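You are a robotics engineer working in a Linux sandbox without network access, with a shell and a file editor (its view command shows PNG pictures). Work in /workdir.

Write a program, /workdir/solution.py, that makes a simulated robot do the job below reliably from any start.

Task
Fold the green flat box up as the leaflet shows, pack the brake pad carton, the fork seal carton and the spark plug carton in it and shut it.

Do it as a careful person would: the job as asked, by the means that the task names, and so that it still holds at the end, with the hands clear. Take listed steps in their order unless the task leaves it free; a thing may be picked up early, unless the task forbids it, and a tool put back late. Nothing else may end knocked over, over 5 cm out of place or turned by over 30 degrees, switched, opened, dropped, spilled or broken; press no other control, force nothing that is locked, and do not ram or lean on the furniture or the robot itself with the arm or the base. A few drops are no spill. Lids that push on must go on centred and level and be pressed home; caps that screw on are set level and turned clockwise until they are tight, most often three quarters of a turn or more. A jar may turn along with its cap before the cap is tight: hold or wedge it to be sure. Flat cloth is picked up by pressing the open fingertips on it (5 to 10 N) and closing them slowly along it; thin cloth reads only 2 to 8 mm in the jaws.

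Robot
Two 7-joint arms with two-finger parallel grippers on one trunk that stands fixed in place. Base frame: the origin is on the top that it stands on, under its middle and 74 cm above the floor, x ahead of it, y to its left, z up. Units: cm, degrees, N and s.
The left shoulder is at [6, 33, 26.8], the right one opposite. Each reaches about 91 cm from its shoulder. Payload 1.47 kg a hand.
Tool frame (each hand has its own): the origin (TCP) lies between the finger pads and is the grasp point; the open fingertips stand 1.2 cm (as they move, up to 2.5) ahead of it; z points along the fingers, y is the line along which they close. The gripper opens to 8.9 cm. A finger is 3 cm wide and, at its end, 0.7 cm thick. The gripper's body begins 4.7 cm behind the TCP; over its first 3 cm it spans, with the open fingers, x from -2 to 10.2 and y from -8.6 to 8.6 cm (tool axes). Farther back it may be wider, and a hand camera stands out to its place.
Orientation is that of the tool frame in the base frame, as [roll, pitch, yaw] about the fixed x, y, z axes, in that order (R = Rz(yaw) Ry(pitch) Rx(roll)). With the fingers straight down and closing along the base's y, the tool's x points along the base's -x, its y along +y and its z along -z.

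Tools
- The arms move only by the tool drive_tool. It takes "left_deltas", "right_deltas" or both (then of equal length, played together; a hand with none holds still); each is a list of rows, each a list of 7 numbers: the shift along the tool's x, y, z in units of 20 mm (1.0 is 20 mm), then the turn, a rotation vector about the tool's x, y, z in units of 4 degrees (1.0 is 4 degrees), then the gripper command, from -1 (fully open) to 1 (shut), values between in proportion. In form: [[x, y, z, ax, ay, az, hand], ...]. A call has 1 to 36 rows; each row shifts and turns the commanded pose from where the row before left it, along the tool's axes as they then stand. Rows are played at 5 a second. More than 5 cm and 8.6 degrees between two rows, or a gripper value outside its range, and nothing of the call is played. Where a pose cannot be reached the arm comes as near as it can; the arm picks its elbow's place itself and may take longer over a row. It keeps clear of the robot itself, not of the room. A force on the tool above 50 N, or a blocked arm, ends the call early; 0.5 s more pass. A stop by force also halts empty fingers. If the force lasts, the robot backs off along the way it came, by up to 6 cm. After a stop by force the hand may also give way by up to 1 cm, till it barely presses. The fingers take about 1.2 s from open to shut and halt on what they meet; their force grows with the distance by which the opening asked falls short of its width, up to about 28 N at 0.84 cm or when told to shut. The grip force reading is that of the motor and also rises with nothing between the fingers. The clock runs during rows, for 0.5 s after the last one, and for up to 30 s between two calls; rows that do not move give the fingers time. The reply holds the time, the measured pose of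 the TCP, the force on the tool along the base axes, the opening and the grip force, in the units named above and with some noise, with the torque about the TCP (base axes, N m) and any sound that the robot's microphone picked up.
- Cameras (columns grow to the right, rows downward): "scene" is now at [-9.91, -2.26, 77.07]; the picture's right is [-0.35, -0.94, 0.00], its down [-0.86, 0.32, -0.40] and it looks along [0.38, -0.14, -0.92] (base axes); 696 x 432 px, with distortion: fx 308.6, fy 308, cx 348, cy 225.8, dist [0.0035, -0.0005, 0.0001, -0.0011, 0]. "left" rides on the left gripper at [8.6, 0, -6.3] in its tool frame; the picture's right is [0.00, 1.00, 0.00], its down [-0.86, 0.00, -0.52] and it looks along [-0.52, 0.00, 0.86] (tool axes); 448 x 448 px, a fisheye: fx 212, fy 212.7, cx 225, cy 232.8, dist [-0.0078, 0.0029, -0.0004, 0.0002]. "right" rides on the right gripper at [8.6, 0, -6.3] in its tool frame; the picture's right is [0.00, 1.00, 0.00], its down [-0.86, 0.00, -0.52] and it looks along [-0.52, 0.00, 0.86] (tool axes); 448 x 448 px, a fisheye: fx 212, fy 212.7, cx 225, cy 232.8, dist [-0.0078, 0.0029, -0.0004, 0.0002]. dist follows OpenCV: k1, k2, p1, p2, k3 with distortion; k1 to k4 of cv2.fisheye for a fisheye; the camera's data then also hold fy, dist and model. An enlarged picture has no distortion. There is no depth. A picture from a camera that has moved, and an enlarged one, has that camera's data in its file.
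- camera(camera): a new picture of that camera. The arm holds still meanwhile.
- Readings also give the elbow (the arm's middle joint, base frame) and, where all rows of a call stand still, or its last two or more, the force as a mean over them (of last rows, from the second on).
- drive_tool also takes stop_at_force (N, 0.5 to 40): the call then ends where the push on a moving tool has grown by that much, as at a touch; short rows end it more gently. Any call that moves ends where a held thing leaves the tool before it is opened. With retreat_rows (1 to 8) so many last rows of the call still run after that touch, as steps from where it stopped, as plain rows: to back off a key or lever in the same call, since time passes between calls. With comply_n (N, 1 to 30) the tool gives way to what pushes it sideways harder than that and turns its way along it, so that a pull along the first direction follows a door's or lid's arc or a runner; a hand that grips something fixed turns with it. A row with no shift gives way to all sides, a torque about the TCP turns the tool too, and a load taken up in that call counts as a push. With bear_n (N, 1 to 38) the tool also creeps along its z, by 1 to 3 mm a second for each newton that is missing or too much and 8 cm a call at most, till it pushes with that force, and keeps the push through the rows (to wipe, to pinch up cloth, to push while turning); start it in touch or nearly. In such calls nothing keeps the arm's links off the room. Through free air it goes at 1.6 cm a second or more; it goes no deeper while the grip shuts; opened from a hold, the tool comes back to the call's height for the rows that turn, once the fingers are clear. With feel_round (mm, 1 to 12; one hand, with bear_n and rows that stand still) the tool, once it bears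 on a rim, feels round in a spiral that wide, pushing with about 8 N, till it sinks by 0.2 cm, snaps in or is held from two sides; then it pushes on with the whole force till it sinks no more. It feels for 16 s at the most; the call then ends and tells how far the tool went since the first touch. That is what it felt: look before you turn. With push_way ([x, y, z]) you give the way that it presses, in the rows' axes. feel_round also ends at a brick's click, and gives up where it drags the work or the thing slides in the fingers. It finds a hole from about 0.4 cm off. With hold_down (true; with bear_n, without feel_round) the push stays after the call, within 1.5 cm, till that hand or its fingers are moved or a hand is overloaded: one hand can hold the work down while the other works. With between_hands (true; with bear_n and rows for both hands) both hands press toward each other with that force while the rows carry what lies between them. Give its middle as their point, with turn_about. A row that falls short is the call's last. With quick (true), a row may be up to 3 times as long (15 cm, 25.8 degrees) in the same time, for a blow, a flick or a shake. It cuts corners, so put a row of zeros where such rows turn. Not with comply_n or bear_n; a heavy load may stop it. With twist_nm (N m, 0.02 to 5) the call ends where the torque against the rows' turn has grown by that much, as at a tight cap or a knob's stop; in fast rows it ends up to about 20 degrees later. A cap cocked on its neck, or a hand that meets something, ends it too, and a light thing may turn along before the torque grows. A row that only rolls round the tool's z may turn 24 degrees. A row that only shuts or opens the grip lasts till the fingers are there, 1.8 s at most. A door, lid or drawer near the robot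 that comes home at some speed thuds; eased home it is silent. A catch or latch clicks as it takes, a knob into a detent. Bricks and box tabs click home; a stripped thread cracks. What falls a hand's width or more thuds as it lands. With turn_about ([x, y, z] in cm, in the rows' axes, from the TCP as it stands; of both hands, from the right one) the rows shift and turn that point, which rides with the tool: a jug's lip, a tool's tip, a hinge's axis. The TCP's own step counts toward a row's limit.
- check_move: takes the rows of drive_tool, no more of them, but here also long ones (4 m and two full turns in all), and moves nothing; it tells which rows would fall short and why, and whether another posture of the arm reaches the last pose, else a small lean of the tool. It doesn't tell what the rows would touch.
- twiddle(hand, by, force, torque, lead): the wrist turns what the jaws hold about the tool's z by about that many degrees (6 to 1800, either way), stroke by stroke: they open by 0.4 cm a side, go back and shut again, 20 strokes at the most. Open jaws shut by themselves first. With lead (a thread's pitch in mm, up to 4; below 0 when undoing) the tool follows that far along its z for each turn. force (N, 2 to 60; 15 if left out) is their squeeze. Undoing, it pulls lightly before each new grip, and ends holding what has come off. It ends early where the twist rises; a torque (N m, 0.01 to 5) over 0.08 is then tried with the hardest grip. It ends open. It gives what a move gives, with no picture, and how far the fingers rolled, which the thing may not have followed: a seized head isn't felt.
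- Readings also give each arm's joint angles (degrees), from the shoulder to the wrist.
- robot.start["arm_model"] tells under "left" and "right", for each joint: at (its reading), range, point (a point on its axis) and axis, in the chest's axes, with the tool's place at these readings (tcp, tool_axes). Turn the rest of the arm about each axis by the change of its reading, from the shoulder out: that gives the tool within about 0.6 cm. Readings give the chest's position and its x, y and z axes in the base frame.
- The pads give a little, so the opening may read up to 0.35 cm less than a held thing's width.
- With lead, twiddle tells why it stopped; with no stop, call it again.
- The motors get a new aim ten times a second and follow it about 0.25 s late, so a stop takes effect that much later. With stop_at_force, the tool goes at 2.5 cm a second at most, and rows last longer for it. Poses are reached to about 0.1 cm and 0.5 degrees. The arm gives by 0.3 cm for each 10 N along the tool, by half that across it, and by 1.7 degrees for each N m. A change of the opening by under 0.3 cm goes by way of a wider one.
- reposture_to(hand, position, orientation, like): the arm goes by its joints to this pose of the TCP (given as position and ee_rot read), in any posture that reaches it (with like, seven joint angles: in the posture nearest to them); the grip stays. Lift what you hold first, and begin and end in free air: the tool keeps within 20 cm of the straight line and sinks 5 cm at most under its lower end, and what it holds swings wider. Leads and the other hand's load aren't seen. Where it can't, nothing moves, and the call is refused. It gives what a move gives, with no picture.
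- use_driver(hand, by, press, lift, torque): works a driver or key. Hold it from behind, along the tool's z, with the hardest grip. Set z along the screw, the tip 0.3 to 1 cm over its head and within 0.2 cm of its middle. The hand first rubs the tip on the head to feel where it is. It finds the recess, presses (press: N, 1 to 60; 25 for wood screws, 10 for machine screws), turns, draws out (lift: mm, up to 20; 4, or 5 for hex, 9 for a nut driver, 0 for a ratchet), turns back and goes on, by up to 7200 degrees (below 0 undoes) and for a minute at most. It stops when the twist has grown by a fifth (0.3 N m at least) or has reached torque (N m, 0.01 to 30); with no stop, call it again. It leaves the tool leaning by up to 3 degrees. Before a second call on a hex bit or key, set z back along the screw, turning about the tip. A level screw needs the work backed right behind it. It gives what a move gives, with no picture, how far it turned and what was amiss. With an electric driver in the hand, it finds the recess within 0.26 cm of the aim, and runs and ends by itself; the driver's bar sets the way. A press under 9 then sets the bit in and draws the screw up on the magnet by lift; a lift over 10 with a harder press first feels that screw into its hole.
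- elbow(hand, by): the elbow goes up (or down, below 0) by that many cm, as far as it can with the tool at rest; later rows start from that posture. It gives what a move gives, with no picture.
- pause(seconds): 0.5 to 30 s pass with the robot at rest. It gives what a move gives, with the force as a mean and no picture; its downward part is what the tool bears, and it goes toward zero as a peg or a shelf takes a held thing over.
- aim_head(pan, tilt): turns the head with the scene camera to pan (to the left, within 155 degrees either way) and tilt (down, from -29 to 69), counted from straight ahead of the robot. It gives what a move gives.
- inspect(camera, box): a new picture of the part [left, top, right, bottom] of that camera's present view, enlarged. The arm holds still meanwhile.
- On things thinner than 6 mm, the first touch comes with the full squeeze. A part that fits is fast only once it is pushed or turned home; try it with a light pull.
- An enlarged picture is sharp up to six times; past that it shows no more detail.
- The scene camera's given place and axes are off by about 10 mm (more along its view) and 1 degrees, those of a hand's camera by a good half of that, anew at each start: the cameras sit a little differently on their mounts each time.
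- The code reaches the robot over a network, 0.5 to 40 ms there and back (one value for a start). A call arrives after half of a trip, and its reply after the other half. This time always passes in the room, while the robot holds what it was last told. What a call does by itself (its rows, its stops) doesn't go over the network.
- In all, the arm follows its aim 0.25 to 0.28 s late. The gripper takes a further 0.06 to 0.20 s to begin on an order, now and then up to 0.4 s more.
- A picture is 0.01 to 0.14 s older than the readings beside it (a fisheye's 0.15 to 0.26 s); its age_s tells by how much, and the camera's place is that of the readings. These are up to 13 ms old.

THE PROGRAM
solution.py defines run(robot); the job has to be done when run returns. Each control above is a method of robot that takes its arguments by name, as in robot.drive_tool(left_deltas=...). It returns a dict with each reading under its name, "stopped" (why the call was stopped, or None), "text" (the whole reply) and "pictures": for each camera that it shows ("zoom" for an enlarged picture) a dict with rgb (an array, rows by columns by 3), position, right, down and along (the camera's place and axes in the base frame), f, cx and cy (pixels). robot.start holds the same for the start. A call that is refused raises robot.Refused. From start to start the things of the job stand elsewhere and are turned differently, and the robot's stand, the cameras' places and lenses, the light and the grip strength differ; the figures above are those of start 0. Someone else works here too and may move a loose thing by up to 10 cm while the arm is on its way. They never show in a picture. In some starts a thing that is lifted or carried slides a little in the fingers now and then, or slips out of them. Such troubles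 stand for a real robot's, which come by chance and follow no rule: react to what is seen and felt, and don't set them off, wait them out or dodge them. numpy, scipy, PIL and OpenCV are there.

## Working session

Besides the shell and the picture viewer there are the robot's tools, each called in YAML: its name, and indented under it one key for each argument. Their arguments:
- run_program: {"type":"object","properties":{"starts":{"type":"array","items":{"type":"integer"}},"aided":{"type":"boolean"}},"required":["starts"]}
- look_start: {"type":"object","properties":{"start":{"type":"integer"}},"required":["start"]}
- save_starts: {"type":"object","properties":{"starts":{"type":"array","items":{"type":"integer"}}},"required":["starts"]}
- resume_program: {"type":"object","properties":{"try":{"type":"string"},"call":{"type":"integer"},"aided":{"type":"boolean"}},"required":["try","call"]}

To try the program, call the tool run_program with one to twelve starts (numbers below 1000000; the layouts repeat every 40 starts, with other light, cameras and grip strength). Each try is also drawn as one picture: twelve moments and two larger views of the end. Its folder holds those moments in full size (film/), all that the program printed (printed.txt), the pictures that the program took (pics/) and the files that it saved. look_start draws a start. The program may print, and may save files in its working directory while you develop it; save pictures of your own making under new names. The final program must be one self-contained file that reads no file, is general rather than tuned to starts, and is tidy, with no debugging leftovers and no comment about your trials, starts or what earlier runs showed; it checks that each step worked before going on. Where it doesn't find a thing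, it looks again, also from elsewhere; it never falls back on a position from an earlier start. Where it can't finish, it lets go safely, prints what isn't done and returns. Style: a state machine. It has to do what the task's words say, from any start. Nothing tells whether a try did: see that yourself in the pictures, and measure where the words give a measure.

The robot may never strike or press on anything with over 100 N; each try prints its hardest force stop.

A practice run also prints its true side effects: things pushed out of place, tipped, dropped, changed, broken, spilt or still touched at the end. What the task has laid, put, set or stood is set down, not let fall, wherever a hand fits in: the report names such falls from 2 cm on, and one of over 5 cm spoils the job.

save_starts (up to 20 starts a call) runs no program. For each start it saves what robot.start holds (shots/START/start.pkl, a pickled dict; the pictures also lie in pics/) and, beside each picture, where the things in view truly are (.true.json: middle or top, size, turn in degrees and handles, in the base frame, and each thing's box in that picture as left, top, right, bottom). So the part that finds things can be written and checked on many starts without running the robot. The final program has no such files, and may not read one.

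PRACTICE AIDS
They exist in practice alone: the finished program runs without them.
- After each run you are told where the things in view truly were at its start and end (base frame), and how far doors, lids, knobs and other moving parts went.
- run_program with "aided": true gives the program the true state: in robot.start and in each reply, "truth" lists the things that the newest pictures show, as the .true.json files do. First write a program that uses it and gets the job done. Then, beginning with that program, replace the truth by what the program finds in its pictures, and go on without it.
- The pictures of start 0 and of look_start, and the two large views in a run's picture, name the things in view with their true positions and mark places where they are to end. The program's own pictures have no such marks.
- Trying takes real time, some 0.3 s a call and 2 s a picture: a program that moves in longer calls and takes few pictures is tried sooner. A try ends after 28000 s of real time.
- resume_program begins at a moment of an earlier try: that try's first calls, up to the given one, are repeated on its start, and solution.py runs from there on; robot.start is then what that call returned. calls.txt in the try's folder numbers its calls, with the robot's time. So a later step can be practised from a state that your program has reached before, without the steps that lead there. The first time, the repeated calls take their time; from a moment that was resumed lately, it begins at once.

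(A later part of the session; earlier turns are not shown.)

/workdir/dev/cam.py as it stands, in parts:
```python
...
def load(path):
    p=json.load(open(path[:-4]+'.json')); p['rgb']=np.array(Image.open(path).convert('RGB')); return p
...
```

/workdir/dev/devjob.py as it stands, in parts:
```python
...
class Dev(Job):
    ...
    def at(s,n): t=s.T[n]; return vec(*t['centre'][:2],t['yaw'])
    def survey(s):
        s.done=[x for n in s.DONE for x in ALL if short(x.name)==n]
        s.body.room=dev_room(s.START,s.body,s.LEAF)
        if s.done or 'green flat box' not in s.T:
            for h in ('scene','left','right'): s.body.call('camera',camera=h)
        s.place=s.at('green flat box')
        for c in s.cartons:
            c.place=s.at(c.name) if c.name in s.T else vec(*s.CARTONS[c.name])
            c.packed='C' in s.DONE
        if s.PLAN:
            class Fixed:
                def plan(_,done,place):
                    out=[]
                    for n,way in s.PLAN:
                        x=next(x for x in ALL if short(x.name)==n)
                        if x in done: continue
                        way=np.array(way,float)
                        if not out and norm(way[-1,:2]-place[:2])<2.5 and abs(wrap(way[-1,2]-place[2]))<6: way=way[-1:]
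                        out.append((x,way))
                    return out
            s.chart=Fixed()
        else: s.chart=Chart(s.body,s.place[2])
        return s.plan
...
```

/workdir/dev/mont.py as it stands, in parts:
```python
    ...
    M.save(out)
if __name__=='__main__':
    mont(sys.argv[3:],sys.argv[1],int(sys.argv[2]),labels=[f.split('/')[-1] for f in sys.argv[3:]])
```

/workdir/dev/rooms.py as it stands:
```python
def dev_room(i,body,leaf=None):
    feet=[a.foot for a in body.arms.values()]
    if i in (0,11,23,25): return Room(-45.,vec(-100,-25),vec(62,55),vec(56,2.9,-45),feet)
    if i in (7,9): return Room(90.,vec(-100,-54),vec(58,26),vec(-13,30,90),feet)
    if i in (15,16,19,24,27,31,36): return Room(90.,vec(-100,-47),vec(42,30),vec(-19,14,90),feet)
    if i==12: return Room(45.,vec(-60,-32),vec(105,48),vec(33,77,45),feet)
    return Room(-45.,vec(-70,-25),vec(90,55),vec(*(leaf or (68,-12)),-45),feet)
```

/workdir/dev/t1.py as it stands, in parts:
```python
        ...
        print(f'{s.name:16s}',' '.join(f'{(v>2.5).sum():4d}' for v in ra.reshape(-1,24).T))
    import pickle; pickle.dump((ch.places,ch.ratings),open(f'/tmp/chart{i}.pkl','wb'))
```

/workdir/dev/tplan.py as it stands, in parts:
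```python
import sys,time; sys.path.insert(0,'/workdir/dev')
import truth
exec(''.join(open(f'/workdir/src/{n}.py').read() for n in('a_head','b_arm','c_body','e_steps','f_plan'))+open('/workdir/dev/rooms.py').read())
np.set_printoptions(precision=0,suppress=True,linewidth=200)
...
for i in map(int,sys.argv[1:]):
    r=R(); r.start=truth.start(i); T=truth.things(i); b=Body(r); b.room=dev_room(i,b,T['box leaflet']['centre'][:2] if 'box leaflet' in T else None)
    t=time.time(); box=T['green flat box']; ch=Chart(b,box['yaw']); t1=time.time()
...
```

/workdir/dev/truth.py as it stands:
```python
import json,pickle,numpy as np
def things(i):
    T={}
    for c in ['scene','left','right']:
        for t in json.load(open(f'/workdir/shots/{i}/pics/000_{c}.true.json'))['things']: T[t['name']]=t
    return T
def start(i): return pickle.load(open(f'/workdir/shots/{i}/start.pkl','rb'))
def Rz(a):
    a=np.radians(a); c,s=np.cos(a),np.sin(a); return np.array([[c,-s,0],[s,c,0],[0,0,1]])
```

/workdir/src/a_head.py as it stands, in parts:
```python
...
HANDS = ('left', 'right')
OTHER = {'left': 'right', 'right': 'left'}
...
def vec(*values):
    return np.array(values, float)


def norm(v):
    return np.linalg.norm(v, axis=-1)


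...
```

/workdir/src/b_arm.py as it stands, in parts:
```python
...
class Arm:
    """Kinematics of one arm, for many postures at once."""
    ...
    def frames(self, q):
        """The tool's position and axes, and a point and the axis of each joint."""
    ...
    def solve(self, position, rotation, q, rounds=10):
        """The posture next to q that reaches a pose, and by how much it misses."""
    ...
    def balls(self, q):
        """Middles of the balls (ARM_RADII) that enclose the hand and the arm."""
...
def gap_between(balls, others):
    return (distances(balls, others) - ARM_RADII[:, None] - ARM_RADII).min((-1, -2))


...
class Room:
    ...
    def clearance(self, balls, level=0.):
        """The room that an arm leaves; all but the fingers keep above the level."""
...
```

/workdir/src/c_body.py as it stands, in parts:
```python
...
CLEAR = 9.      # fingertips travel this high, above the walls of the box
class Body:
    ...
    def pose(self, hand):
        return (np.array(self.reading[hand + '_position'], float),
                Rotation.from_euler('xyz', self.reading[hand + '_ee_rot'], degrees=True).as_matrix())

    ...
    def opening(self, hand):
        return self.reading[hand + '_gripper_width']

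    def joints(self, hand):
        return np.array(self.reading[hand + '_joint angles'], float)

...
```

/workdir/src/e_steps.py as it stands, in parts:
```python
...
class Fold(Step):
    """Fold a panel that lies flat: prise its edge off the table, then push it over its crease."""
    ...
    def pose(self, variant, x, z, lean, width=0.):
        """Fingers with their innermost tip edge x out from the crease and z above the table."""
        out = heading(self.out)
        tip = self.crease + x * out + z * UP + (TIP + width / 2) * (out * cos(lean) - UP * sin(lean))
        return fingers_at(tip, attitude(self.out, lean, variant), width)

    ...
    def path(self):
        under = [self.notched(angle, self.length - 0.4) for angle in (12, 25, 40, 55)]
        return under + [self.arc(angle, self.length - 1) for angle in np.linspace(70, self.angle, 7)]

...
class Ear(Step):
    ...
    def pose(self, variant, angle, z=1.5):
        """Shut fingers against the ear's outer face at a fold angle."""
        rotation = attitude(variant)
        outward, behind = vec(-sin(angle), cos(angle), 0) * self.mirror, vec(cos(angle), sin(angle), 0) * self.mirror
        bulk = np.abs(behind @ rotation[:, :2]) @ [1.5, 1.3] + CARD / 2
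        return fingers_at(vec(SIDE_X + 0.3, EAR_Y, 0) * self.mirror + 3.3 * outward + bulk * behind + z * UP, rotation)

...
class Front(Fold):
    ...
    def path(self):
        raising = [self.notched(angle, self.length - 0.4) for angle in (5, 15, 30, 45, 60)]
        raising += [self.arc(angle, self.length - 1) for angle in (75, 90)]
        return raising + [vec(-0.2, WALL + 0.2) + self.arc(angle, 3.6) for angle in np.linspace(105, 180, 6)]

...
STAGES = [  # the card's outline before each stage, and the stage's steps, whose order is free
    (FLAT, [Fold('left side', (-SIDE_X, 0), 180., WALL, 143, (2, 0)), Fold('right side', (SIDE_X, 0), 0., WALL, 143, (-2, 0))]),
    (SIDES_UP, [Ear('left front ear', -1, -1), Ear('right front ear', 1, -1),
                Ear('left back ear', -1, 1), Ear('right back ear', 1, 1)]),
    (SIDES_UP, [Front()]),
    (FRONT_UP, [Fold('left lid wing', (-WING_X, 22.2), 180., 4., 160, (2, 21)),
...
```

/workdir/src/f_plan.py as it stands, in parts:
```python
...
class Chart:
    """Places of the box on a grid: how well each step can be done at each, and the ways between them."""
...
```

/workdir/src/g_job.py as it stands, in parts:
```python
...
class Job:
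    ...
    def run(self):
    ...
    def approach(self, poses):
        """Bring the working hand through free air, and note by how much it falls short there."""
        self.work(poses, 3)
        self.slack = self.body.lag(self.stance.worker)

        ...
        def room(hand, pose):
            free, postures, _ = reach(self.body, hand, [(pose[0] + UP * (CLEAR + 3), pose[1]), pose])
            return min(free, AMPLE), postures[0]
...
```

```bash
cd /workdir; cat > dev/fake.py <<'E'
"""Kinematic dry run of the whole state machine: python dev/fake.py START..."""
import sys,time,os,pickle; sys.path.insert(0,'/workdir/dev')
import truth
exec(''.join(open(f'/workdir/src/{n}.py').read() for n in('a_head','b_arm','c_body','e_steps','f_plan','g_job'))+open('/workdir/dev/rooms.py').read())
np.set_printoptions(precision=0,suppress=True,linewidth=200)
def short(n): return ''.join(w[0] for w in n.split()).upper()
class Fake:
    class Refused(Exception): pass
    def __init__(s,i):
        s.start=truth.start(i); s.arms={h:Arm(s.start,h) for h in HANDS}; s.q={h:np.array(s.start[h+'_joint angles'],float) for h in HANDS}
        s.aim={h:s.arms[h].frames(s.q[h])[:2] for h in HANDS}; s.w={h:8.9 for h in HANDS}; s.t=0; s.worst=[]; s.tag=''; s.grasp=None; s.n=0
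    def reply(s):
        r={'stopped':None,'clock':s.t}; s.n+=1
        for h in HANDS:
            p,R=s.arms[h].frames(s.q[h])[:2]
            r.update({h+'_position':p,h+'_ee_rot':Rotation.from_matrix(R).as_euler('xyz',degrees=True),h+'_force':[0,0,20],h+'_gripper_width':max(s.w[h],s.grasp or 0),h+'_joint angles':s.q[h]})
        return r
    def check(s,h,miss=0):
        b=s.arms[h].balls(s.q[h]); g=gap_between(b,s.arms[OTHER[h]].balls(s.q[OTHER[h]])); c=s.room.clearance(b)
        lim=np.minimum(s.q[h]-s.arms[h].low,s.arms[h].high-s.q[h]).min()
        if g<-1.5 or c<-0.5 or miss>0.3 or lim<0: s.worst.append((s.tag,h,round(float(g),1),round(float(c),1),round(float(miss),1),round(float(lim))))
    def reposture_to(s,hand,position,orientation,like):
        like=np.array(like); d=np.abs(like-s.q[hand]).max(); s.t+=1+d/45
        for q in np.linspace(s.q[hand],like,6)[1:]: s.q[hand]=q; s.check(hand)
        s.aim[hand]=s.arms[hand].frames(like)[:2]; return s.reply()
    def drive_tool(s,left_deltas=None,right_deltas=None,**k):
        for h,rows in (('left',left_deltas),('right',right_deltas)):
            for j,r in enumerate(rows or []):
                p,R=s.aim[h]; assert norm(np.array(r[:3]))*2<=5 and norm(np.array(r[3:6]))*4<=8.6
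                s.aim[h]=p+R@np.array(r[:3])*2,R@Rotation.from_rotvec(np.array(r[3:6])*4,degrees=True).as_matrix(); s.w[h]=(1-r[6])*4.45
                if j%3==2 or j==len(rows)-1: s.q[h],miss=s.arms[h].solve(*s.aim[h],s.q[h]); s.check(h,miss)
                s.t+=0.2
        s.t+=0.5; return s.reply()
    def pause(s,seconds): s.t+=seconds; return s.reply()
class Dry(Job):
    patience=0
    def survey(s):
        i=s.i; T=truth.things(i); at=lambda n:vec(*T[n]['centre'][:2],T[n]['yaw'])
        s.body.room=s.body.robot.room=dev_room(i,s.body,T['box leaflet']['centre'][:2] if 'box leaflet' in T else None)
        s.place=at('green flat box'); s.body.press=lambda *a,**k:True
        for c in s.cartons: c.place=at(c.name)
        f=f'/tmp/chart{i}.pkl'; t=time.time()
        if os.path.exists(f):
            d=pickle.load(open(f,'rb')); ch=Chart.__new__(Chart); ch.__dict__=d; ch.body=s.body; ch.costs={x:d['costs'][x.name] for _,ss in STAGES for x in ss}
        else:
            ch=Chart(s.body,s.place[2]); pickle.dump({**ch.__dict__,'body':None,'costs':{x.name:c for x,c in ch.costs.items()}},open(f,'wb'))
        s.chart=ch; s.out=f'start {i} {s.place} chart {time.time()-t:.0f}s:'; s.k=0; return s.plan
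    def plan(s):
        n=super().plan(); s.k+=1; assert s.k<40,s.out
        s.body.robot.tag=n.__name__+' '+short(s.agenda[0][0].name)
        if n==s.fold: s.out+=' '+short(s.agenda[0][0].name)
        elif n==s.slide: s.out+=f' ->{s.agenda[0][1][-1]}'
        return n
    def transfer(s,c,goals,level):
        s.body.robot.grasp=c.size[1]; r=super().transfer(c,goals,level); s.body.robot.grasp=None
        if not level: s.out+=f' {c.name[0]}{c.place[:2]}'
        return r
    def bear_on(s,*a): s.out+='.'; super().bear_on(*a)
    def look(s,hands): pass
    def look_at(s,c,h): pass
    def check(s,step): pass
    def log(s,t): pass
    def log_weight(s,h): pass
def bite(self,job):
    job.approach([self.pose(job.stance.variant, self.length + 1.2, z, 0) for z in (CLEAR, 0.7)]); job.body.robot.t+=12; return 99
Fold.bite=bite
if __name__=='__main__':
  for i in map(int,sys.argv[1:]):
    t=time.time(); r=Fake(i); j=Dry(r); j.i=i; j.run()
    w={}
    for x in r.worst: w[x[:2]]=min(w.get(x[:2],x),x,key=lambda y:min(y[2],y[3],-y[4],y[5]))
    print(j.out,f'| done {len(j.done)} robot {r.t:.0f}s calls {r.n} cpu {time.time()-t:.0f}s',list(w.values()),flush=True)
E
rm -f /tmp/chart*.pkl; export OMP_NUM_THREADS=1 OPENBLAS_NUM_THREADS=1; (python -m cProfile -s tottime dev/fake.py 8 | head -40) > /tmp/a.txt 2>&1 & python dev/fake.py 31 > /tmp/b.txt 2>&1; wait; cat /tmp/a.txt /tmp/b.txt | cut -c1-400
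```

```text
clear_way: the arms find no free way
not done: left side
not done: right side
not done: left front ear
not done: right front ear
not done: left back ear
not done: right back ear
not done: front wall
not done: left lid wing
not done: right lid wing
not done: lid flap
not done: cartons
not done: lid
start 8 [ 45. -57. -42.] chart 147s: b[45.  4.] f[27.  7.] | done 0 robot 47s calls 27 cpu 154s []
         4311380 function calls (4292746 primitive calls) in 155.276 seconds

   Ordered by: internal time

   ncalls  tottime  percall  cumtime  percall filename:lineno(function)
    10655   34.117    0.003   52.848    0.005 <string>:121(frames)
    60082   18.002    0.000   18.002    0.000 {method 'reduce' of 'numpy.ufunc' objects}
      876   13.019    0.015   13.751    0.016 <string>:175(distances)
     1168    9.759    0.008   71.756    0.061 <string>:142(solve)
    81215    9.088    0.000   13.730    0.000 <string>:56(turn)
     3886    8.746    0.002    8.752    0.002 <string>:64(apply)
     3723    8.729    0.002   20.127    0.005 <string>:84(box_distance)
    25402    6.996    0.000    7.068    0.000 shape_base.py:380(stack)
     8195    6.428    0.001    6.886    0.001 _linalg.py:382(solve)
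    26241    5.144    0.000   12.071    0.000 _linalg.py:2623(norm)
      813    4.832    0.006   37.690    0.046 <string>:198(distance)
      460    4.080    0.009   15.833    0.034 <string>:181(gap_between)
    18029    3.989    0.000    7.073    0.000 numeric.py:1556(cross)
     2457    2.120    0.001    8.871    0.004 <string>:74(from_base)
    82646    1.841    0.000    1.841    0.000 <string>:35(sin)
    82518    1.649    0.000    1.649    0.000 <string>:39(cos)
        3    1.452    0.484    3.417    1.139 <string>:734(plan)
    45013    1.447    0.000    1.447    0.000 {method 'astype' of 'numpy.ndarray' objects}
      685    1.401    0.002    6.809    0.010 <string>:165(balls)
       15    1.212    0.081  122.084    8.139 <string>:656(stances)
     1429    0.801    0.001    3.548    0.002 <string>:68(to_base)
clear_way: the arms find no free way
not done: left side
not done: right side
not done: left front ear
not done: right front ear
not done: left back ear
not done: right back ear
not done: front wall
not done: left lid wing
not done: right lid wing
not done: lid flap
not done: cartons
not done: lid
start 31 [30. 19. 92.] chart 112s: b[ 27. -53.] | done 0 robot 33s calls 17 cpu 118s []
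```

```bash
cd /workdir; ls; wc -l src/*.py dev/*.py; cat src/a_head.py src/b_arm.py
```

```text
__pycache__
dev
old
pics
runs
shots
solution.py
src
start0
view
   89 src/a_head.py
  129 src/b_arm.py
  186 src/c_body.py
  213 src/e_steps.py
  177 src/f_plan.py
  303 src/g_job.py
   24 dev/cam.py
   58 dev/devjob.py
   18 dev/e1.py
   33 dev/e2.py
   31 dev/e3.py
   44 dev/e4.py
   24 dev/e5.py
   14 dev/e6.py
   72 dev/fake.py
   32 dev/kin.py
   94 dev/lib0.py
   14 dev/mont.py
   18 dev/p1.py
   11 dev/p2.py
    1 dev/plan31.py
    1 dev/plan8.py
   34 dev/probe.py
    4 dev/r1.py
    7 dev/rooms.py
   10 dev/stands.py
   13 dev/t1.py
   17 dev/tplan.py
    9 dev/truth.py
 1680 total
"""Fold a flat mailer box, pack three cartons in it and shut it, with two arms.

Units are cm, degrees and N. The box frame has its origin under the middle of the box's floor,
Y towards the lid and X to the right of that.
"""
import itertools
import re
from dataclasses import dataclass

import cv2
import numpy as np
from scipy import ndimage, optimize, sparse
from scipy.sparse.csgraph import dijkstra
from scipy.spatial.transform import Rotation

HANDS = ('left', 'right')
OTHER = {'left': 'right', 'right': 'left'}
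UP = np.array([0., 0., 1.])


class Trouble(Exception):
    """A step did not work."""


# ---------------------------------------------------------------- geometry

def vec(*values):
    return np.array(values, float)


def norm(v):
    return np.linalg.norm(v, axis=-1)


def sin(degrees):
    return np.sin(np.radians(degrees))


def cos(degrees):
    return np.cos(np.radians(degrees))


def wrap(degrees):
    return (degrees + 180) % 360 - 180


def heading(degrees):
    """The level unit vector with that azimuth."""
    return np.stack([cos(degrees), sin(degrees), np.zeros_like(degrees, float)], -1)


def azimuth(v):
    return np.degrees(np.arctan2(v[..., 1], v[..., 0]))


def turn(axis, degrees):
    """Rotation matrices about one unit axis."""
    x, y, z = axis
    k = np.array([[0, -z, y], [z, 0, -x], [-y, x, 0]])
    degrees = np.asarray(degrees, float)[..., None, None]
    return np.eye(3) + sin(degrees) * k + (1 - cos(degrees)) * (k @ k)


def apply(rotation, v):
    return (rotation @ np.asarray(v, float)[..., None])[..., 0]


def to_base(place, points):
    """Points of the frame that stands at place (x, y, yaw), in the base frame."""
    place = np.asarray(place, float)
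    return apply(turn(UP, place[..., 2]), points) + place * [1, 1, 0]


def from_base(place, points):
    place = np.asarray(place, float)
    return apply(turn(UP, -place[..., 2]), points - place * [1, 1, 0])


def attitude(towards, lean=0., camera=0.):
    """Fingers down, the hand's body leaning towards an azimuth, its camera so far round from that."""
    return turn(UP, towards) @ turn([0, 1, 0], lean) @ turn(UP, camera) @ np.diag([1., -1., -1.])


def box_distance(points, low, high):
    """Signed distance of points from an axis-parallel box."""
    beyond = np.maximum(np.asarray(low) - points, points - np.asarray(high))
    return norm(np.maximum(beyond, 0)) + np.minimum(beyond.max(-1), 0)


# ---------------------------------------------------------------- arms and what stands in their way

OPEN = 8.9
TIP = 0.65      # thickness of a fingertip
HAND_BALLS = np.array([  # x, y, z in the tool frame and radius; the first two are the fingers
    [0, 0, 0.9, 1.6], [0, 0, -1.8, 1.9], [0, 2, -4, 1.9], [0, -2, -4, 1.9], [0, 3.2, -7.5, 2.8], [0, -3.2, -7.5, 2.8],
    [7.8, 0, -7.8, 3.2], [3.5, 0, -9, 3.5], [0, 0, -13, 5], [0, 0, -19, 5], [0, 0, -24.7, 5.5]])
ARM_RADII = np.r_[HAND_BALLS[:, 3], 7, 6, 6, 6.5, 9.5, 7, 7, 10]


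def finger_length(width):
    """How far the fingertips stand ahead of the TCP."""
    return np.sqrt(30.25 - (width / 2 - 0.9) ** 2) - 2.98


class Arm:
    """Kinematics of one arm, for many postures at once."""

    def __init__(self, start, hand):
        model = start['arm_model'][hand]
        axes, chest = np.array(start['chest axes']).T, np.array(start['chest position'])
        self.zero = np.array(model['at'])
        self.low, self.high = np.array(model['range']).T
        self.points = np.array(model['point']) @ axes.T + chest
        self.axes = np.array(model['axis']) @ axes.T
        self.axes /= norm(self.axes)[:, None]
        self.tcp = axes @ model['tcp'] + chest
        self.tool = Rotation.from_matrix(axes @ np.array(model['tool_axes']).T).as_matrix()
        self.foot = self.points[0] * [1, 1, 0]
        self.sense = np.sign(self.axes[0, 2])

    def frames(self, q):
        """The tool's position and axes, and a point and the axis of each joint."""
        q = np.asarray(q, float)
        rotation, shift, points, axes = np.broadcast_to(np.eye(3), q.shape[:-1] + (3, 3)), 0., [], []
        for i in range(7):
            points.append(rotation @ self.points[i] + shift)
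            axes.append(rotation @ self.axes[i])
            rotation = rotation @ turn(self.axes[i], q[..., i] - self.zero[i])
            shift = points[-1] - rotation @ self.points[i]
        return rotation @ self.tcp + shift, rotation @ self.tool, np.stack(points, -2), np.stack(axes, -2)

    def guess(self, position, rotation, swivel=0.):
        """An elbow-up posture that roughly suits a pose."""
        reach = position - 20 * rotation[..., 2] - self.foot
        q = np.zeros(reach.shape[:-1] + (7,)) + [0, 20, swivel, 105, 0, 55, 0]
        q[..., 0] = self.sense * azimuth(reach) - swivel
        _, tool, _, axes = self.frames(q)
        q[..., 6] = np.degrees(np.arctan2((np.cross(tool[..., 0], rotation[..., 0]) * axes[..., 6, :]).sum(-1),
                                          (tool[..., 0] * rotation[..., 0]).sum(-1)))
        return q

    def solve(self, position, rotation, q, rounds=10):
        """The posture next to q that reaches a pose, and by how much it misses."""
        for i in range(rounds + 1):
            at, tool, points, axes = self.frames(q)
            error = np.concatenate([position - at, 12.5 * np.cross(tool, rotation, axis=-2).sum(-1)], -1)
            if i == rounds or norm(error).max() < 0.01:
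                return q, norm(error)
            error *= np.minimum(1, 15 / (norm(error) + 1e-9))[..., None]
            slope = np.concatenate([np.cross(axes, at[..., None, :] - points), 25 * axes], -1)
            push = np.linalg.solve(slope.swapaxes(-1, -2) @ slope + 3 * np.eye(6), error[..., None])
            q = q + np.degrees(slope @ push)[..., 0]

    def follow(self, poses, swivel=0., q=None):
        """Postures along a run of poses (first axis), and the least slack that they leave."""
        q = self.guess(*poses[0][:2], swivel) if q is None else q
        postures, slack = [], np.inf
        for position, rotation, *_ in poses:
            q, miss = self.solve(position, rotation, q, 6 if postures else 10)
            limits = np.minimum(q - self.low, self.high - q).min(-1)
            slack = np.minimum(slack, np.where(miss < 0.3, np.minimum(limits - 4, q[..., 3] - 42) / 3, -10 - miss))
            postures.append(q)
        return np.array(postures), slack

    def balls(self, q):
        """Middles of the balls (ARM_RADII) that enclose the hand and the arm."""
        at, tool, points, _ = self.frames(q)
        shoulder, upper, elbow, wrist = (points[..., i, :] for i in (1, 2, 3, 5))
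        links = [wrist + share * (elbow - wrist) for share in (0, 0.25, 0.5, 0.75, 1)]
        links += [upper + share * (shoulder - upper) for share in (0.33, 0.67, 1)]
        hand = at[..., None, :] + HAND_BALLS[:, :3] @ tool.swapaxes(-1, -2)
        return np.concatenate([hand, np.stack(links, -2)], -2)


def distances(points, others):
    """The distance of each point from each of the others."""
    squares = (points ** 2).sum(-1)[..., None] + (others ** 2).sum(-1)[..., None, :] - 2 * points @ others.swapaxes(-1, -2)
    return np.sqrt(np.maximum(squares, 0))


def gap_between(balls, others):
    return (distances(balls, others) - ARM_RADII[:, None] - ARM_RADII).min((-1, -2))


@dataclass
class Room:
    """The table and the leaflet, in a frame whose Y runs towards the wall."""
    yaw: float
    low: np.ndarray         # the table's corners
    high: np.ndarray
    leaflet: np.ndarray     # its place in the base frame
    feet: list              # where the arms stand

    def inside(self, points):
        """How far within the table's edge the points lie."""
        return -box_distance(from_base([0, 0, self.yaw], points)[..., :2], self.low, self.high)

    def distance(self, points):
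        """Distance from the wall, the leaflet, the mast and the arms' feet."""
        z = points[..., 2]
        wall = self.high[1] - from_base([0, 0, self.yaw], points)[..., 1]
        x, y, _ = np.abs(np.moveaxis(from_base(self.leaflet, points), -1, 0))
        slope = np.maximum((y - 9.5) * 0.941 + z * 0.337, z - 26.5)
        leaflet = box_distance(np.stack([x, slope], -1), [-99, -99], [21, 0])
        mast = np.minimum(norm(points[..., :2]) - 4.5,
                          box_distance(np.stack([norm(points[..., :2] - [1, 0]), z], -1), [-99, -99], [6.5, 20]))
        feet = [box_distance(np.stack([norm((points - foot)[..., :2]), z], -1), [-99, -99], [6.5, 20])
                for foot in self.feet]
        return np.min([wall, leaflet, mast] + feet, 0)

    def clearance(self, balls, level=0.):
        """The room that an arm leaves; all but the fingers keep above the level."""
        free = (self.distance(balls[..., :-2, :]) - ARM_RADII[:-2]).min(-1)
        own = norm(balls[..., :12, :] - balls[..., -1:, :]) - ARM_RADII[:12] - ARM_RADII[-1]
        above = balls[..., 2:, 2] - ARM_RADII[2:] - level + 3
        return np.min([free, own.min(-1) + 2, above.min(-1)], 0)
```

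```bash
cd /workdir; cat src/c_body.py
```

```text
# ---------------------------------------------------------------- moving the robot

CLEAR = 9.      # fingertips travel this high, above the walls of the box


class Body:
    """The robot, with the poses that its hands were last told and the room that it moves in."""

    def __init__(self, robot):
        self.robot, self.reading, self.room = robot, dict(robot.start), None
        self.arms = {hand: Arm(robot.start, hand) for hand in HANDS}
        self.aim = {hand: self.pose(hand) for hand in HANDS}
        self.width = {hand: self.opening(hand) if self.opening(hand) > 0.7 else 0. for hand in HANDS}

    def call(self, tool, **arguments):
        reply = getattr(self.robot, tool)(**arguments)
        self.reading.update(reply)
        return reply

    def pose(self, hand):
        return (np.array(self.reading[hand + '_position'], float),
                Rotation.from_euler('xyz', self.reading[hand + '_ee_rot'], degrees=True).as_matrix())

    def force(self, hand):
        return np.array(self.reading[hand + '_force'], float)

    def opening(self, hand):
        return self.reading[hand + '_gripper_width']

    def joints(self, hand):
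        return np.array(self.reading[hand + '_joint angles'], float)

    def course(self, hand, poses, step):
        """Poses (position, rotation, opening) cut into rows' lengths; None leaves a part as it is."""
        course = [(*self.aim[hand], self.width[hand])]
        for pose in poses:
            position, rotation, width = course[-1]
            goal, facing, opening = (old if new is None else new for old, new in zip(course[-1], pose))
            twist = Rotation.from_matrix(rotation.T @ facing).as_rotvec(degrees=True)
            count = int(np.ceil(max(norm(goal - position) / step, norm(twist) / 6, abs(opening - width) / 1.5, 0.5)))
            course += [(position + share * (goal - position),
                        rotation @ Rotation.from_rotvec(share * twist, degrees=True).as_matrix(),
                        width + share * (opening - width)) for share in np.arange(1, count + 1) / count]
        return course[1:]

    def rows(self, hand, course):
        """The rows of drive_tool for a course."""
        rows = []
        for goal, facing, width in course:
            position, rotation = self.aim[hand]
            twist = Rotation.from_matrix(rotation.T @ facing).as_rotvec(degrees=True)
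            rows.append(np.r_[(goal - position) @ rotation / 2, twist / 4, np.clip(1 - 2 * width / OPEN, -1, 1)].tolist())
            self.aim[hand], self.width[hand] = (goal, facing), width
        return rows

    def move(self, hand, poses, step=3., carrying=False, **options):
        """Drive a hand through poses; gives the reason if it was stopped.

        Card that slides off a finger counts as a lost load with the robot, so unless the hand is
        carrying something, both hands take up their course again after such a stop."""
        course, other = self.course(hand, poses, step), OTHER[hand]
        while course:
            reply = self.call('drive_tool', **{hand + '_deltas': self.rows(hand, course[:36])}, **options)
            if not reply['stopped']:
                course = course[36:]
                continue
            held = self.aim[other]
            self.aim = {each: self.pose(each) for each in HANDS}
            row = re.search(r'row (\d+).*held thing left', reply['stopped'])
            if carrying or not row:
                return reply['stopped']
            self.move(other, [(*held, None)])
            course = self.course(hand, course[min(int(row[1]), len(course) - 1):], 4)
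        return None

    def shift(self, hand, by, step=3., **options):
        return self.move(hand, [(self.aim[hand][0] + by, None, None)], step, **options)

    def lag(self, hand):
        """What has to be added to a position for the hand to get there."""
        return self.aim[hand][0] - self.pose(hand)[0]

    def press(self, hand, pushes, limit=2.):
        """Advance in small steps until the hand pushes along each way with its force; tells if it does."""
        ways, forces = (np.array(part, float) for part in zip(*pushes))
        start, stiffness = self.aim[hand][0], np.full(len(ways), 30.)
        now = -ways @ self.force(hand)
        for _ in range(12):
            if (np.abs(forces - now) < np.maximum(1.6, 0.14 * forces)).all():
                return True
            steps = np.clip((forces - now) / stiffness, -0.6, np.where(now > 3, 0.6, 0.3))
            if (ways @ (self.aim[hand][0] - start) > limit).any() or self.shift(hand, steps @ ways):
                return False
            before, now = now, -ways @ self.force(hand)
            learnt = (before > 3) & (np.abs(steps) > 0.1)
            stiffness[learnt] = np.clip((now - before)[learnt] / steps[learnt], 15, 120)
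        return False

    def rise(self, hand, height=CLEAR):
        """Lift a hand straight up until its fingertips are at that height."""
        for _ in range(3):
            short = height + 2.5 - self.aim[hand][0][2]
            if short < 0.5 or not self.shift(hand, short * UP):
                return

    def home(self, hand):
        """A posture that is drawn back, out of the other arm's way."""
        arm = self.arms[hand]
        postures = np.array([[arm.sense * way, -35, 0, 125, 0, 90, self.joints(hand)[6]] for way in range(-90, 91, 15)])
        balls = arm.balls(postures)
        middle = np.abs(balls[:, 0, 1])
        return postures[np.argmax(np.minimum(self.room.clearance(balls), 8) * 3 - np.abs(middle - 42))]

    def free(self, hand, postures, other):
        """The least room that an arm has on the straight way through postures."""
        arm = self.arms[hand]
        way = np.concatenate([np.linspace(a, b, int(np.abs(b - a).max() / 4) + 2) for a, b in zip(postures, postures[1:])])
        balls = arm.balls(way)
        room = np.min([self.room.clearance(balls, 5.5), balls[:, 0, 2] - 7,
                       gap_between(balls, self.arms[OTHER[hand]].balls(other))], 0)
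        return room.min() - min(room[0] - 1, room[-1] - 1, 1.5)

    def route(self, hand, goal, other):
        """Postures that lead to the goal past the room and the other arm, or None."""
        arm, start = self.arms[hand], self.joints(hand)

        def raised(q, height):
            position, rotation = arm.frames(q)[:2]
            inward = (arm.foot - position) * [1, 1, 0]
            position = position + inward * max(0, 1 - 55 / norm(inward)) + UP * max(0, height - position[2])
            return np.clip(arm.solve(position, rotation, q)[0], arm.low + 2, arm.high - 2)
        home = self.home(hand)
        turned = np.r_[home[:6], goal[6]]
        for vias in ([], [raised(start, 22), raised(goal, 22)], [raised(start, 38), raised(goal, 38)],
                     [home, turned], [raised(start, 38), home, turned, raised(goal, 38)]):
            if self.free(hand, [start] + vias + [goal], other) >= 0:
                return vias + [goal]
        return None

    def swing(self, hand, goal):
        """Go straight to a posture by the joints, in halves where the robot refuses the whole."""
        start = self.joints(hand)
        if np.abs(goal - start).max() < 1:
            return
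        position, rotation = self.arms[hand].frames(goal)[:2]
        try:
            reply = self.call('reposture_to', hand=hand, position=position.tolist(), like=goal.tolist(),
                              orientation=Rotation.from_matrix(rotation).as_euler('xyz', degrees=True).tolist())
        except self.robot.Refused as refusal:
            if np.abs(goal - start).max() < 15:
                raise Trouble(f'the {hand} arm may not move: {refusal}')
            self.swing(hand, (start + goal) / 2)
            self.swing(hand, goal)
            return
        self.aim[hand] = position, rotation
        if reply['stopped']:
            self.aim = {each: self.pose(each) for each in HANDS}
            raise Trouble(f"the {hand} arm was stopped on its way: {reply['stopped']}")

    def travel(self, goals):
        """Bring one arm or both to postures, one stepping aside for the other where need be."""
        goals = dict(goals)
        for hand in goals:
            self.rise(hand)
        aside = []
        while goals:
            for hand, goal in goals.items():
                other = self.joints(OTHER[hand])
                roomy = gap_between(self.arms[hand].balls(goal), self.arms[OTHER[hand]].balls(other)) > 0
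                route = roomy and self.route(hand, goal, other)
                if route:
                    del goals[hand]
                    break
            else:
                for hand in sorted(set(HANDS) - set(aside), key=lambda each: each in goals):
                    self.rise(hand)
                    route = self.route(hand, self.home(hand), self.joints(OTHER[hand]))
                    if route:
                        aside.append(hand)
                        break
                else:
                    raise Trouble('the arms find no free way')
            for posture in route:
                self.swing(hand, posture)
```

```bash
cd /workdir; cat src/e_steps.py
```

```text
# ---------------------------------------------------------------- the steps of the leaflet

CARD = 0.3
NOTCH = 0.7     # a step on the back of each finger lies this far behind its tip
SIDE_X, WALL_Y, EAR_Y, LID_Y, WING_X, FLAP_Y, WALL = 9.65, 8.16, 7.81, 12.94, 9.2, 28.24, 4.8


def along(corners, spacing=3.):
    """Points along a line through corners."""
    corners = np.array(corners, float)
    return np.concatenate([np.linspace(a, b, int(norm(b - a) / spacing) + 1, endpoint=False)
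                           for a, b in zip(corners, corners[1:])] + [corners[-1:]])


def mirrored(half, z):
    """Points round an outline, of which the right half is given."""
    return along([(x, y, z) for x, y in half + [(-x, y) for x, y in half[::-1]] + half[:1]])


LID_OUTLINE = [(13.2, 18.3), (13.2, 26.2), (8.5, 28.2), (7.5, 32.2)]
FLAT = mirrored([(9.3, -18.4), (14.4, -13), (14.4, 13)] + LID_OUTLINE, 1)
SIDES_UP = mirrored([(9.3, -18.4), (11, -13.7), (11, 13)] + LID_OUTLINE, 1)
FRONT_UP = mirrored([(10, -8.5), (10, 13)] + LID_OUTLINE, 1)
WINGS_UP = mirrored([(10, -8.5), (10, 28.5)], 1)
RIM = mirrored([(SIDE_X, -7.5), (SIDE_X, EAR_Y)], WALL)


def fingers_at(tip, rotation, width=0.):
    """The pose that puts the middle between the fingertips at a point."""
    return tip - rotation[..., 2] * finger_length(width), rotation, width


class Step:
    """One hand presses the card on the table at `hold`, leaning towards `away`; the other works."""
    name, hold, away, weight, grounded = '', None, 0., 22., ()
    variants = (90, -90)

    def keys(self, variant):
        """The poses, in the box frame, that the working hand has to reach; the first is clear of the box."""
        raise NotImplementedError

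    def perform(self, job):
        raise NotImplementedError


class Fold(Step):
    """Fold a panel that lies flat: prise its edge off the table, then push it over its crease."""
    lean, grip, prise = 18., 15., [11, 22, 33]

    def __init__(self, name, crease, out, length, angle, hold):
        self.name, self.crease, self.out, self.length, self.angle = name, vec(*crease, 0), out, length, angle
        self.hold, self.away = vec(*hold, CARD), out + 180
        self.grounded = [self.crease + heading(out) * (length + 1.5)]

    def pose(self, variant, x, z, lean, width=0.):
        """Fingers with their innermost tip edge x out from the crease and z above the table."""
        out = heading(self.out)
        tip = self.crease + x * out + z * UP + (TIP + width / 2) * (out * cos(lean) - UP * sin(lean))
        return fingers_at(tip, attitude(self.out, lean, variant), width)

    def corner(self, job):
        """Where (x, z) the innermost tip edge of the working hand is."""
        tip = job.tip() - self.crease
        return vec(tip @ heading(self.out) - TIP * cos(self.lean), tip[2] + TIP * sin(self.lean))

    @staticmethod
    def arc(angle, radius):
        """Where a point of the panel's outer face is (x, z) at a fold angle."""
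        return vec(radius * cos(angle) + CARD / 2 * sin(angle), CARD / 2 * (1 - cos(angle)) + radius * sin(angle))

    def notched(self, angle, length):
        """Where the tip is (x, z) when the panel's edge sits in the notch on the finger's back."""
        return np.maximum(self.arc(angle, length) - NOTCH * vec(sin(self.lean), cos(self.lean)), [-99, 0.45])

    def path(self):
        under = [self.notched(angle, self.length - 0.4) for angle in (12, 25, 40, 55)]
        return under + [self.arc(angle, self.length - 1) for angle in np.linspace(70, self.angle, 7)]

    def keys(self, variant):
        path = self.path()
        return [self.pose(variant, self.length + 1.2, CLEAR, 0), self.pose(variant, self.length + 1.2, 0, 0),
                self.pose(variant, self.length + 1.2, 0.5, self.lean),
                self.pose(variant, *max(path, key=lambda point: point[1]), self.lean),
                self.pose(variant, *path[-1], self.lean)]

    def bite(self, job):
        """Wedge the shut fingers against the panel's edge, lift it by friction and let it go with a set."""
        body, hand, variant = job.body, job.stance.worker, job.stance.variant
        inward, sideways = -heading(self.out + job.place[2]), heading(self.out + job.place[2] + 90)
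        job.approach([self.pose(variant, self.length + 1.2, z, 0) for z in (CLEAR, 0.7)])
        job.work([self.pose(variant, self.length + 1.2, -0.25, 0)])
        body.press(hand, [(-UP, 4)])
        body.shift(hand, 1.2 * inward, 0.5)
        job.log('edge')
        if not body.press(hand, [(-UP, 4), (inward, self.grip), (sideways, 0)]):
            return 0
        job.log('bitten')
        edge = (job.tip() - self.crease) @ heading(self.out) - TIP
        job.place = job.place - (edge - self.length) * inward
        reached = 0
        for last, angle in zip([0] + self.prise, self.prise):
            x, z = self.arc(angle, self.length) - self.arc(last, self.length)
            body.shift(hand, z * UP - x * inward, 0.6)
            radial = inward * cos(angle) - UP * sin(angle)
            job.log(f'lift {angle}')
            if -body.force(hand) @ radial < 0.3 * self.grip:
                break
            reached = angle
            body.press(hand, [(radial, self.grip)], 0.6)
        body.call('pause', seconds=1)
        job.work([self.pose(variant, self.length + 1.5, self.arc(angle, self.length)[1] + 0.5, 0)], 2)
        job.log('let go')
        return reached

    def lift(self, job):
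        """Get the fingers under the panel and take it along its path."""
        variant = job.stance.variant
        if self.bite(job) < self.prise[1]:
            raise Trouble(f'the {self.name} did not come off the table')
        job.work([self.pose(variant, self.length + 1.2, 0.5, self.lean)], 2)
        job.work([self.pose(variant, *point, self.lean) for point in self.path()])
        job.log('lifted')

    def perform(self, job):
        variant = job.stance.variant
        self.lift(job)
        x, z = self.path()[-1] - self.corner(job)
        job.body.shift(job.stance.worker, x * heading(self.out + job.place[2]) + z * UP)
        job.body.call('pause', seconds=4)
        job.log('held')
        back = [self.arc(angle, self.length - 0.5) for angle in np.linspace(self.angle - 15, 75, 5)]
        job.work([self.pose(variant, *point, self.lean) for point in back + [vec(2.5, CLEAR)]], 2)
        job.log('left')


class Ear(Step):
    """Sweep an ear of a raised side round its upright crease."""
    variants, angle, weight = (0, 90, 180, -90), 147, 14.

    def __init__(self, name, side, end):
        self.name, self.mirror = name, vec(side, end, 0)
        self.hold, self.away = vec(-2 * side, -2 * end, CARD), azimuth(-self.mirror)

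    def pose(self, variant, angle, z=1.5):
        """Shut fingers against the ear's outer face at a fold angle."""
        rotation = attitude(variant)
        outward, behind = vec(-sin(angle), cos(angle), 0) * self.mirror, vec(cos(angle), sin(angle), 0) * self.mirror
        bulk = np.abs(behind @ rotation[:, :2]) @ [1.5, 1.3] + CARD / 2
        return fingers_at(vec(SIDE_X + 0.3, EAR_Y, 0) * self.mirror + 3.3 * outward + bulk * behind + z * UP, rotation)

    def keys(self, variant):
        return [self.pose(variant, -35, CLEAR), self.pose(variant, -35), self.pose(variant, self.angle)]

    def perform(self, job):
        variant = job.stance.variant
        job.approach(self.keys(variant)[:2])
        job.work([self.pose(variant, angle) for angle in np.linspace(-15, self.angle, 11)], 1.8)
        job.body.call('pause', seconds=4)
        job.log('held')
        job.work([self.pose(variant, angle) for angle in np.linspace(self.angle - 20, 65, 4)]
                 + [self.pose(variant, 65, CLEAR)], 3)
        job.log('left')


class Front(Fold):
    """Raise the front wall, roll its inner half over the ears and pinch the tabs into their slots."""
    grip, prise = 9., [7, 14, 22]

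    def __init__(self):
        super().__init__('front wall', (0, -WALL_Y), -90., 10.05, 90, (0, 3))

    def path(self):
        raising = [self.notched(angle, self.length - 0.4) for angle in (5, 15, 30, 45, 60)]
        raising += [self.arc(angle, self.length - 1) for angle in (75, 90)]
        return raising + [vec(-0.2, WALL + 0.2) + self.arc(angle, 3.6) for angle in np.linspace(105, 180, 6)]

    def keys(self, variant):
        return super().keys(variant) + [self.pose(variant, -4, 1.5, 0, 3.5)]


class Pack(Step):
    """Lay the cartons on the box's floor."""
    name = 'cartons'

    def keys(self, variant):
        return [fingers_at(vec(x, 0, z), attitude(variant), 7) for x, z in ((0, CLEAR + 3), (-5, 1), (5, 1))]


class Lid(Fold):
    """Raise the back wall with the lid, and bring the lid down on the box."""
    grip, prise = 6., [4, 9, 16]

    def __init__(self):
        super().__init__('lid', (0, WALL_Y), 90., FLAP_Y - WALL_Y + CARD / 2, 90, (0, -2))

    def path(self):
        raising = [self.notched(angle, self.length - 0.4) for angle in np.linspace(3, 60, 9)]
        raising += [self.arc(angle, self.length - 1) for angle in (70, 80, 90)]
        return raising + [vec(0, WALL) + self.arc(angle, 14.2) for angle in np.linspace(98, 130, 5)]


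STAGES = [  # the card's outline before each stage, and the stage's steps, whose order is free
    (FLAT, [Fold('left side', (-SIDE_X, 0), 180., WALL, 143, (2, 0)), Fold('right side', (SIDE_X, 0), 0., WALL, 143, (-2, 0))]),
    (SIDES_UP, [Ear('left front ear', -1, -1), Ear('right front ear', 1, -1),
                Ear('left back ear', -1, 1), Ear('right back ear', 1, 1)]),
    (SIDES_UP, [Front()]),
    (FRONT_UP, [Fold('left lid wing', (-WING_X, 22.2), 180., 4., 160, (2, 21)),
                Fold('right lid wing', (WING_X, 22.2), 0., 4., 160, (-2, 21)),
                Fold('lid flap', (0, FLAP_Y), 90., 3.96, 168, (0, 18))]),
    (WINGS_UP, [Pack()]),
    (WINGS_UP, [Lid()])]
```

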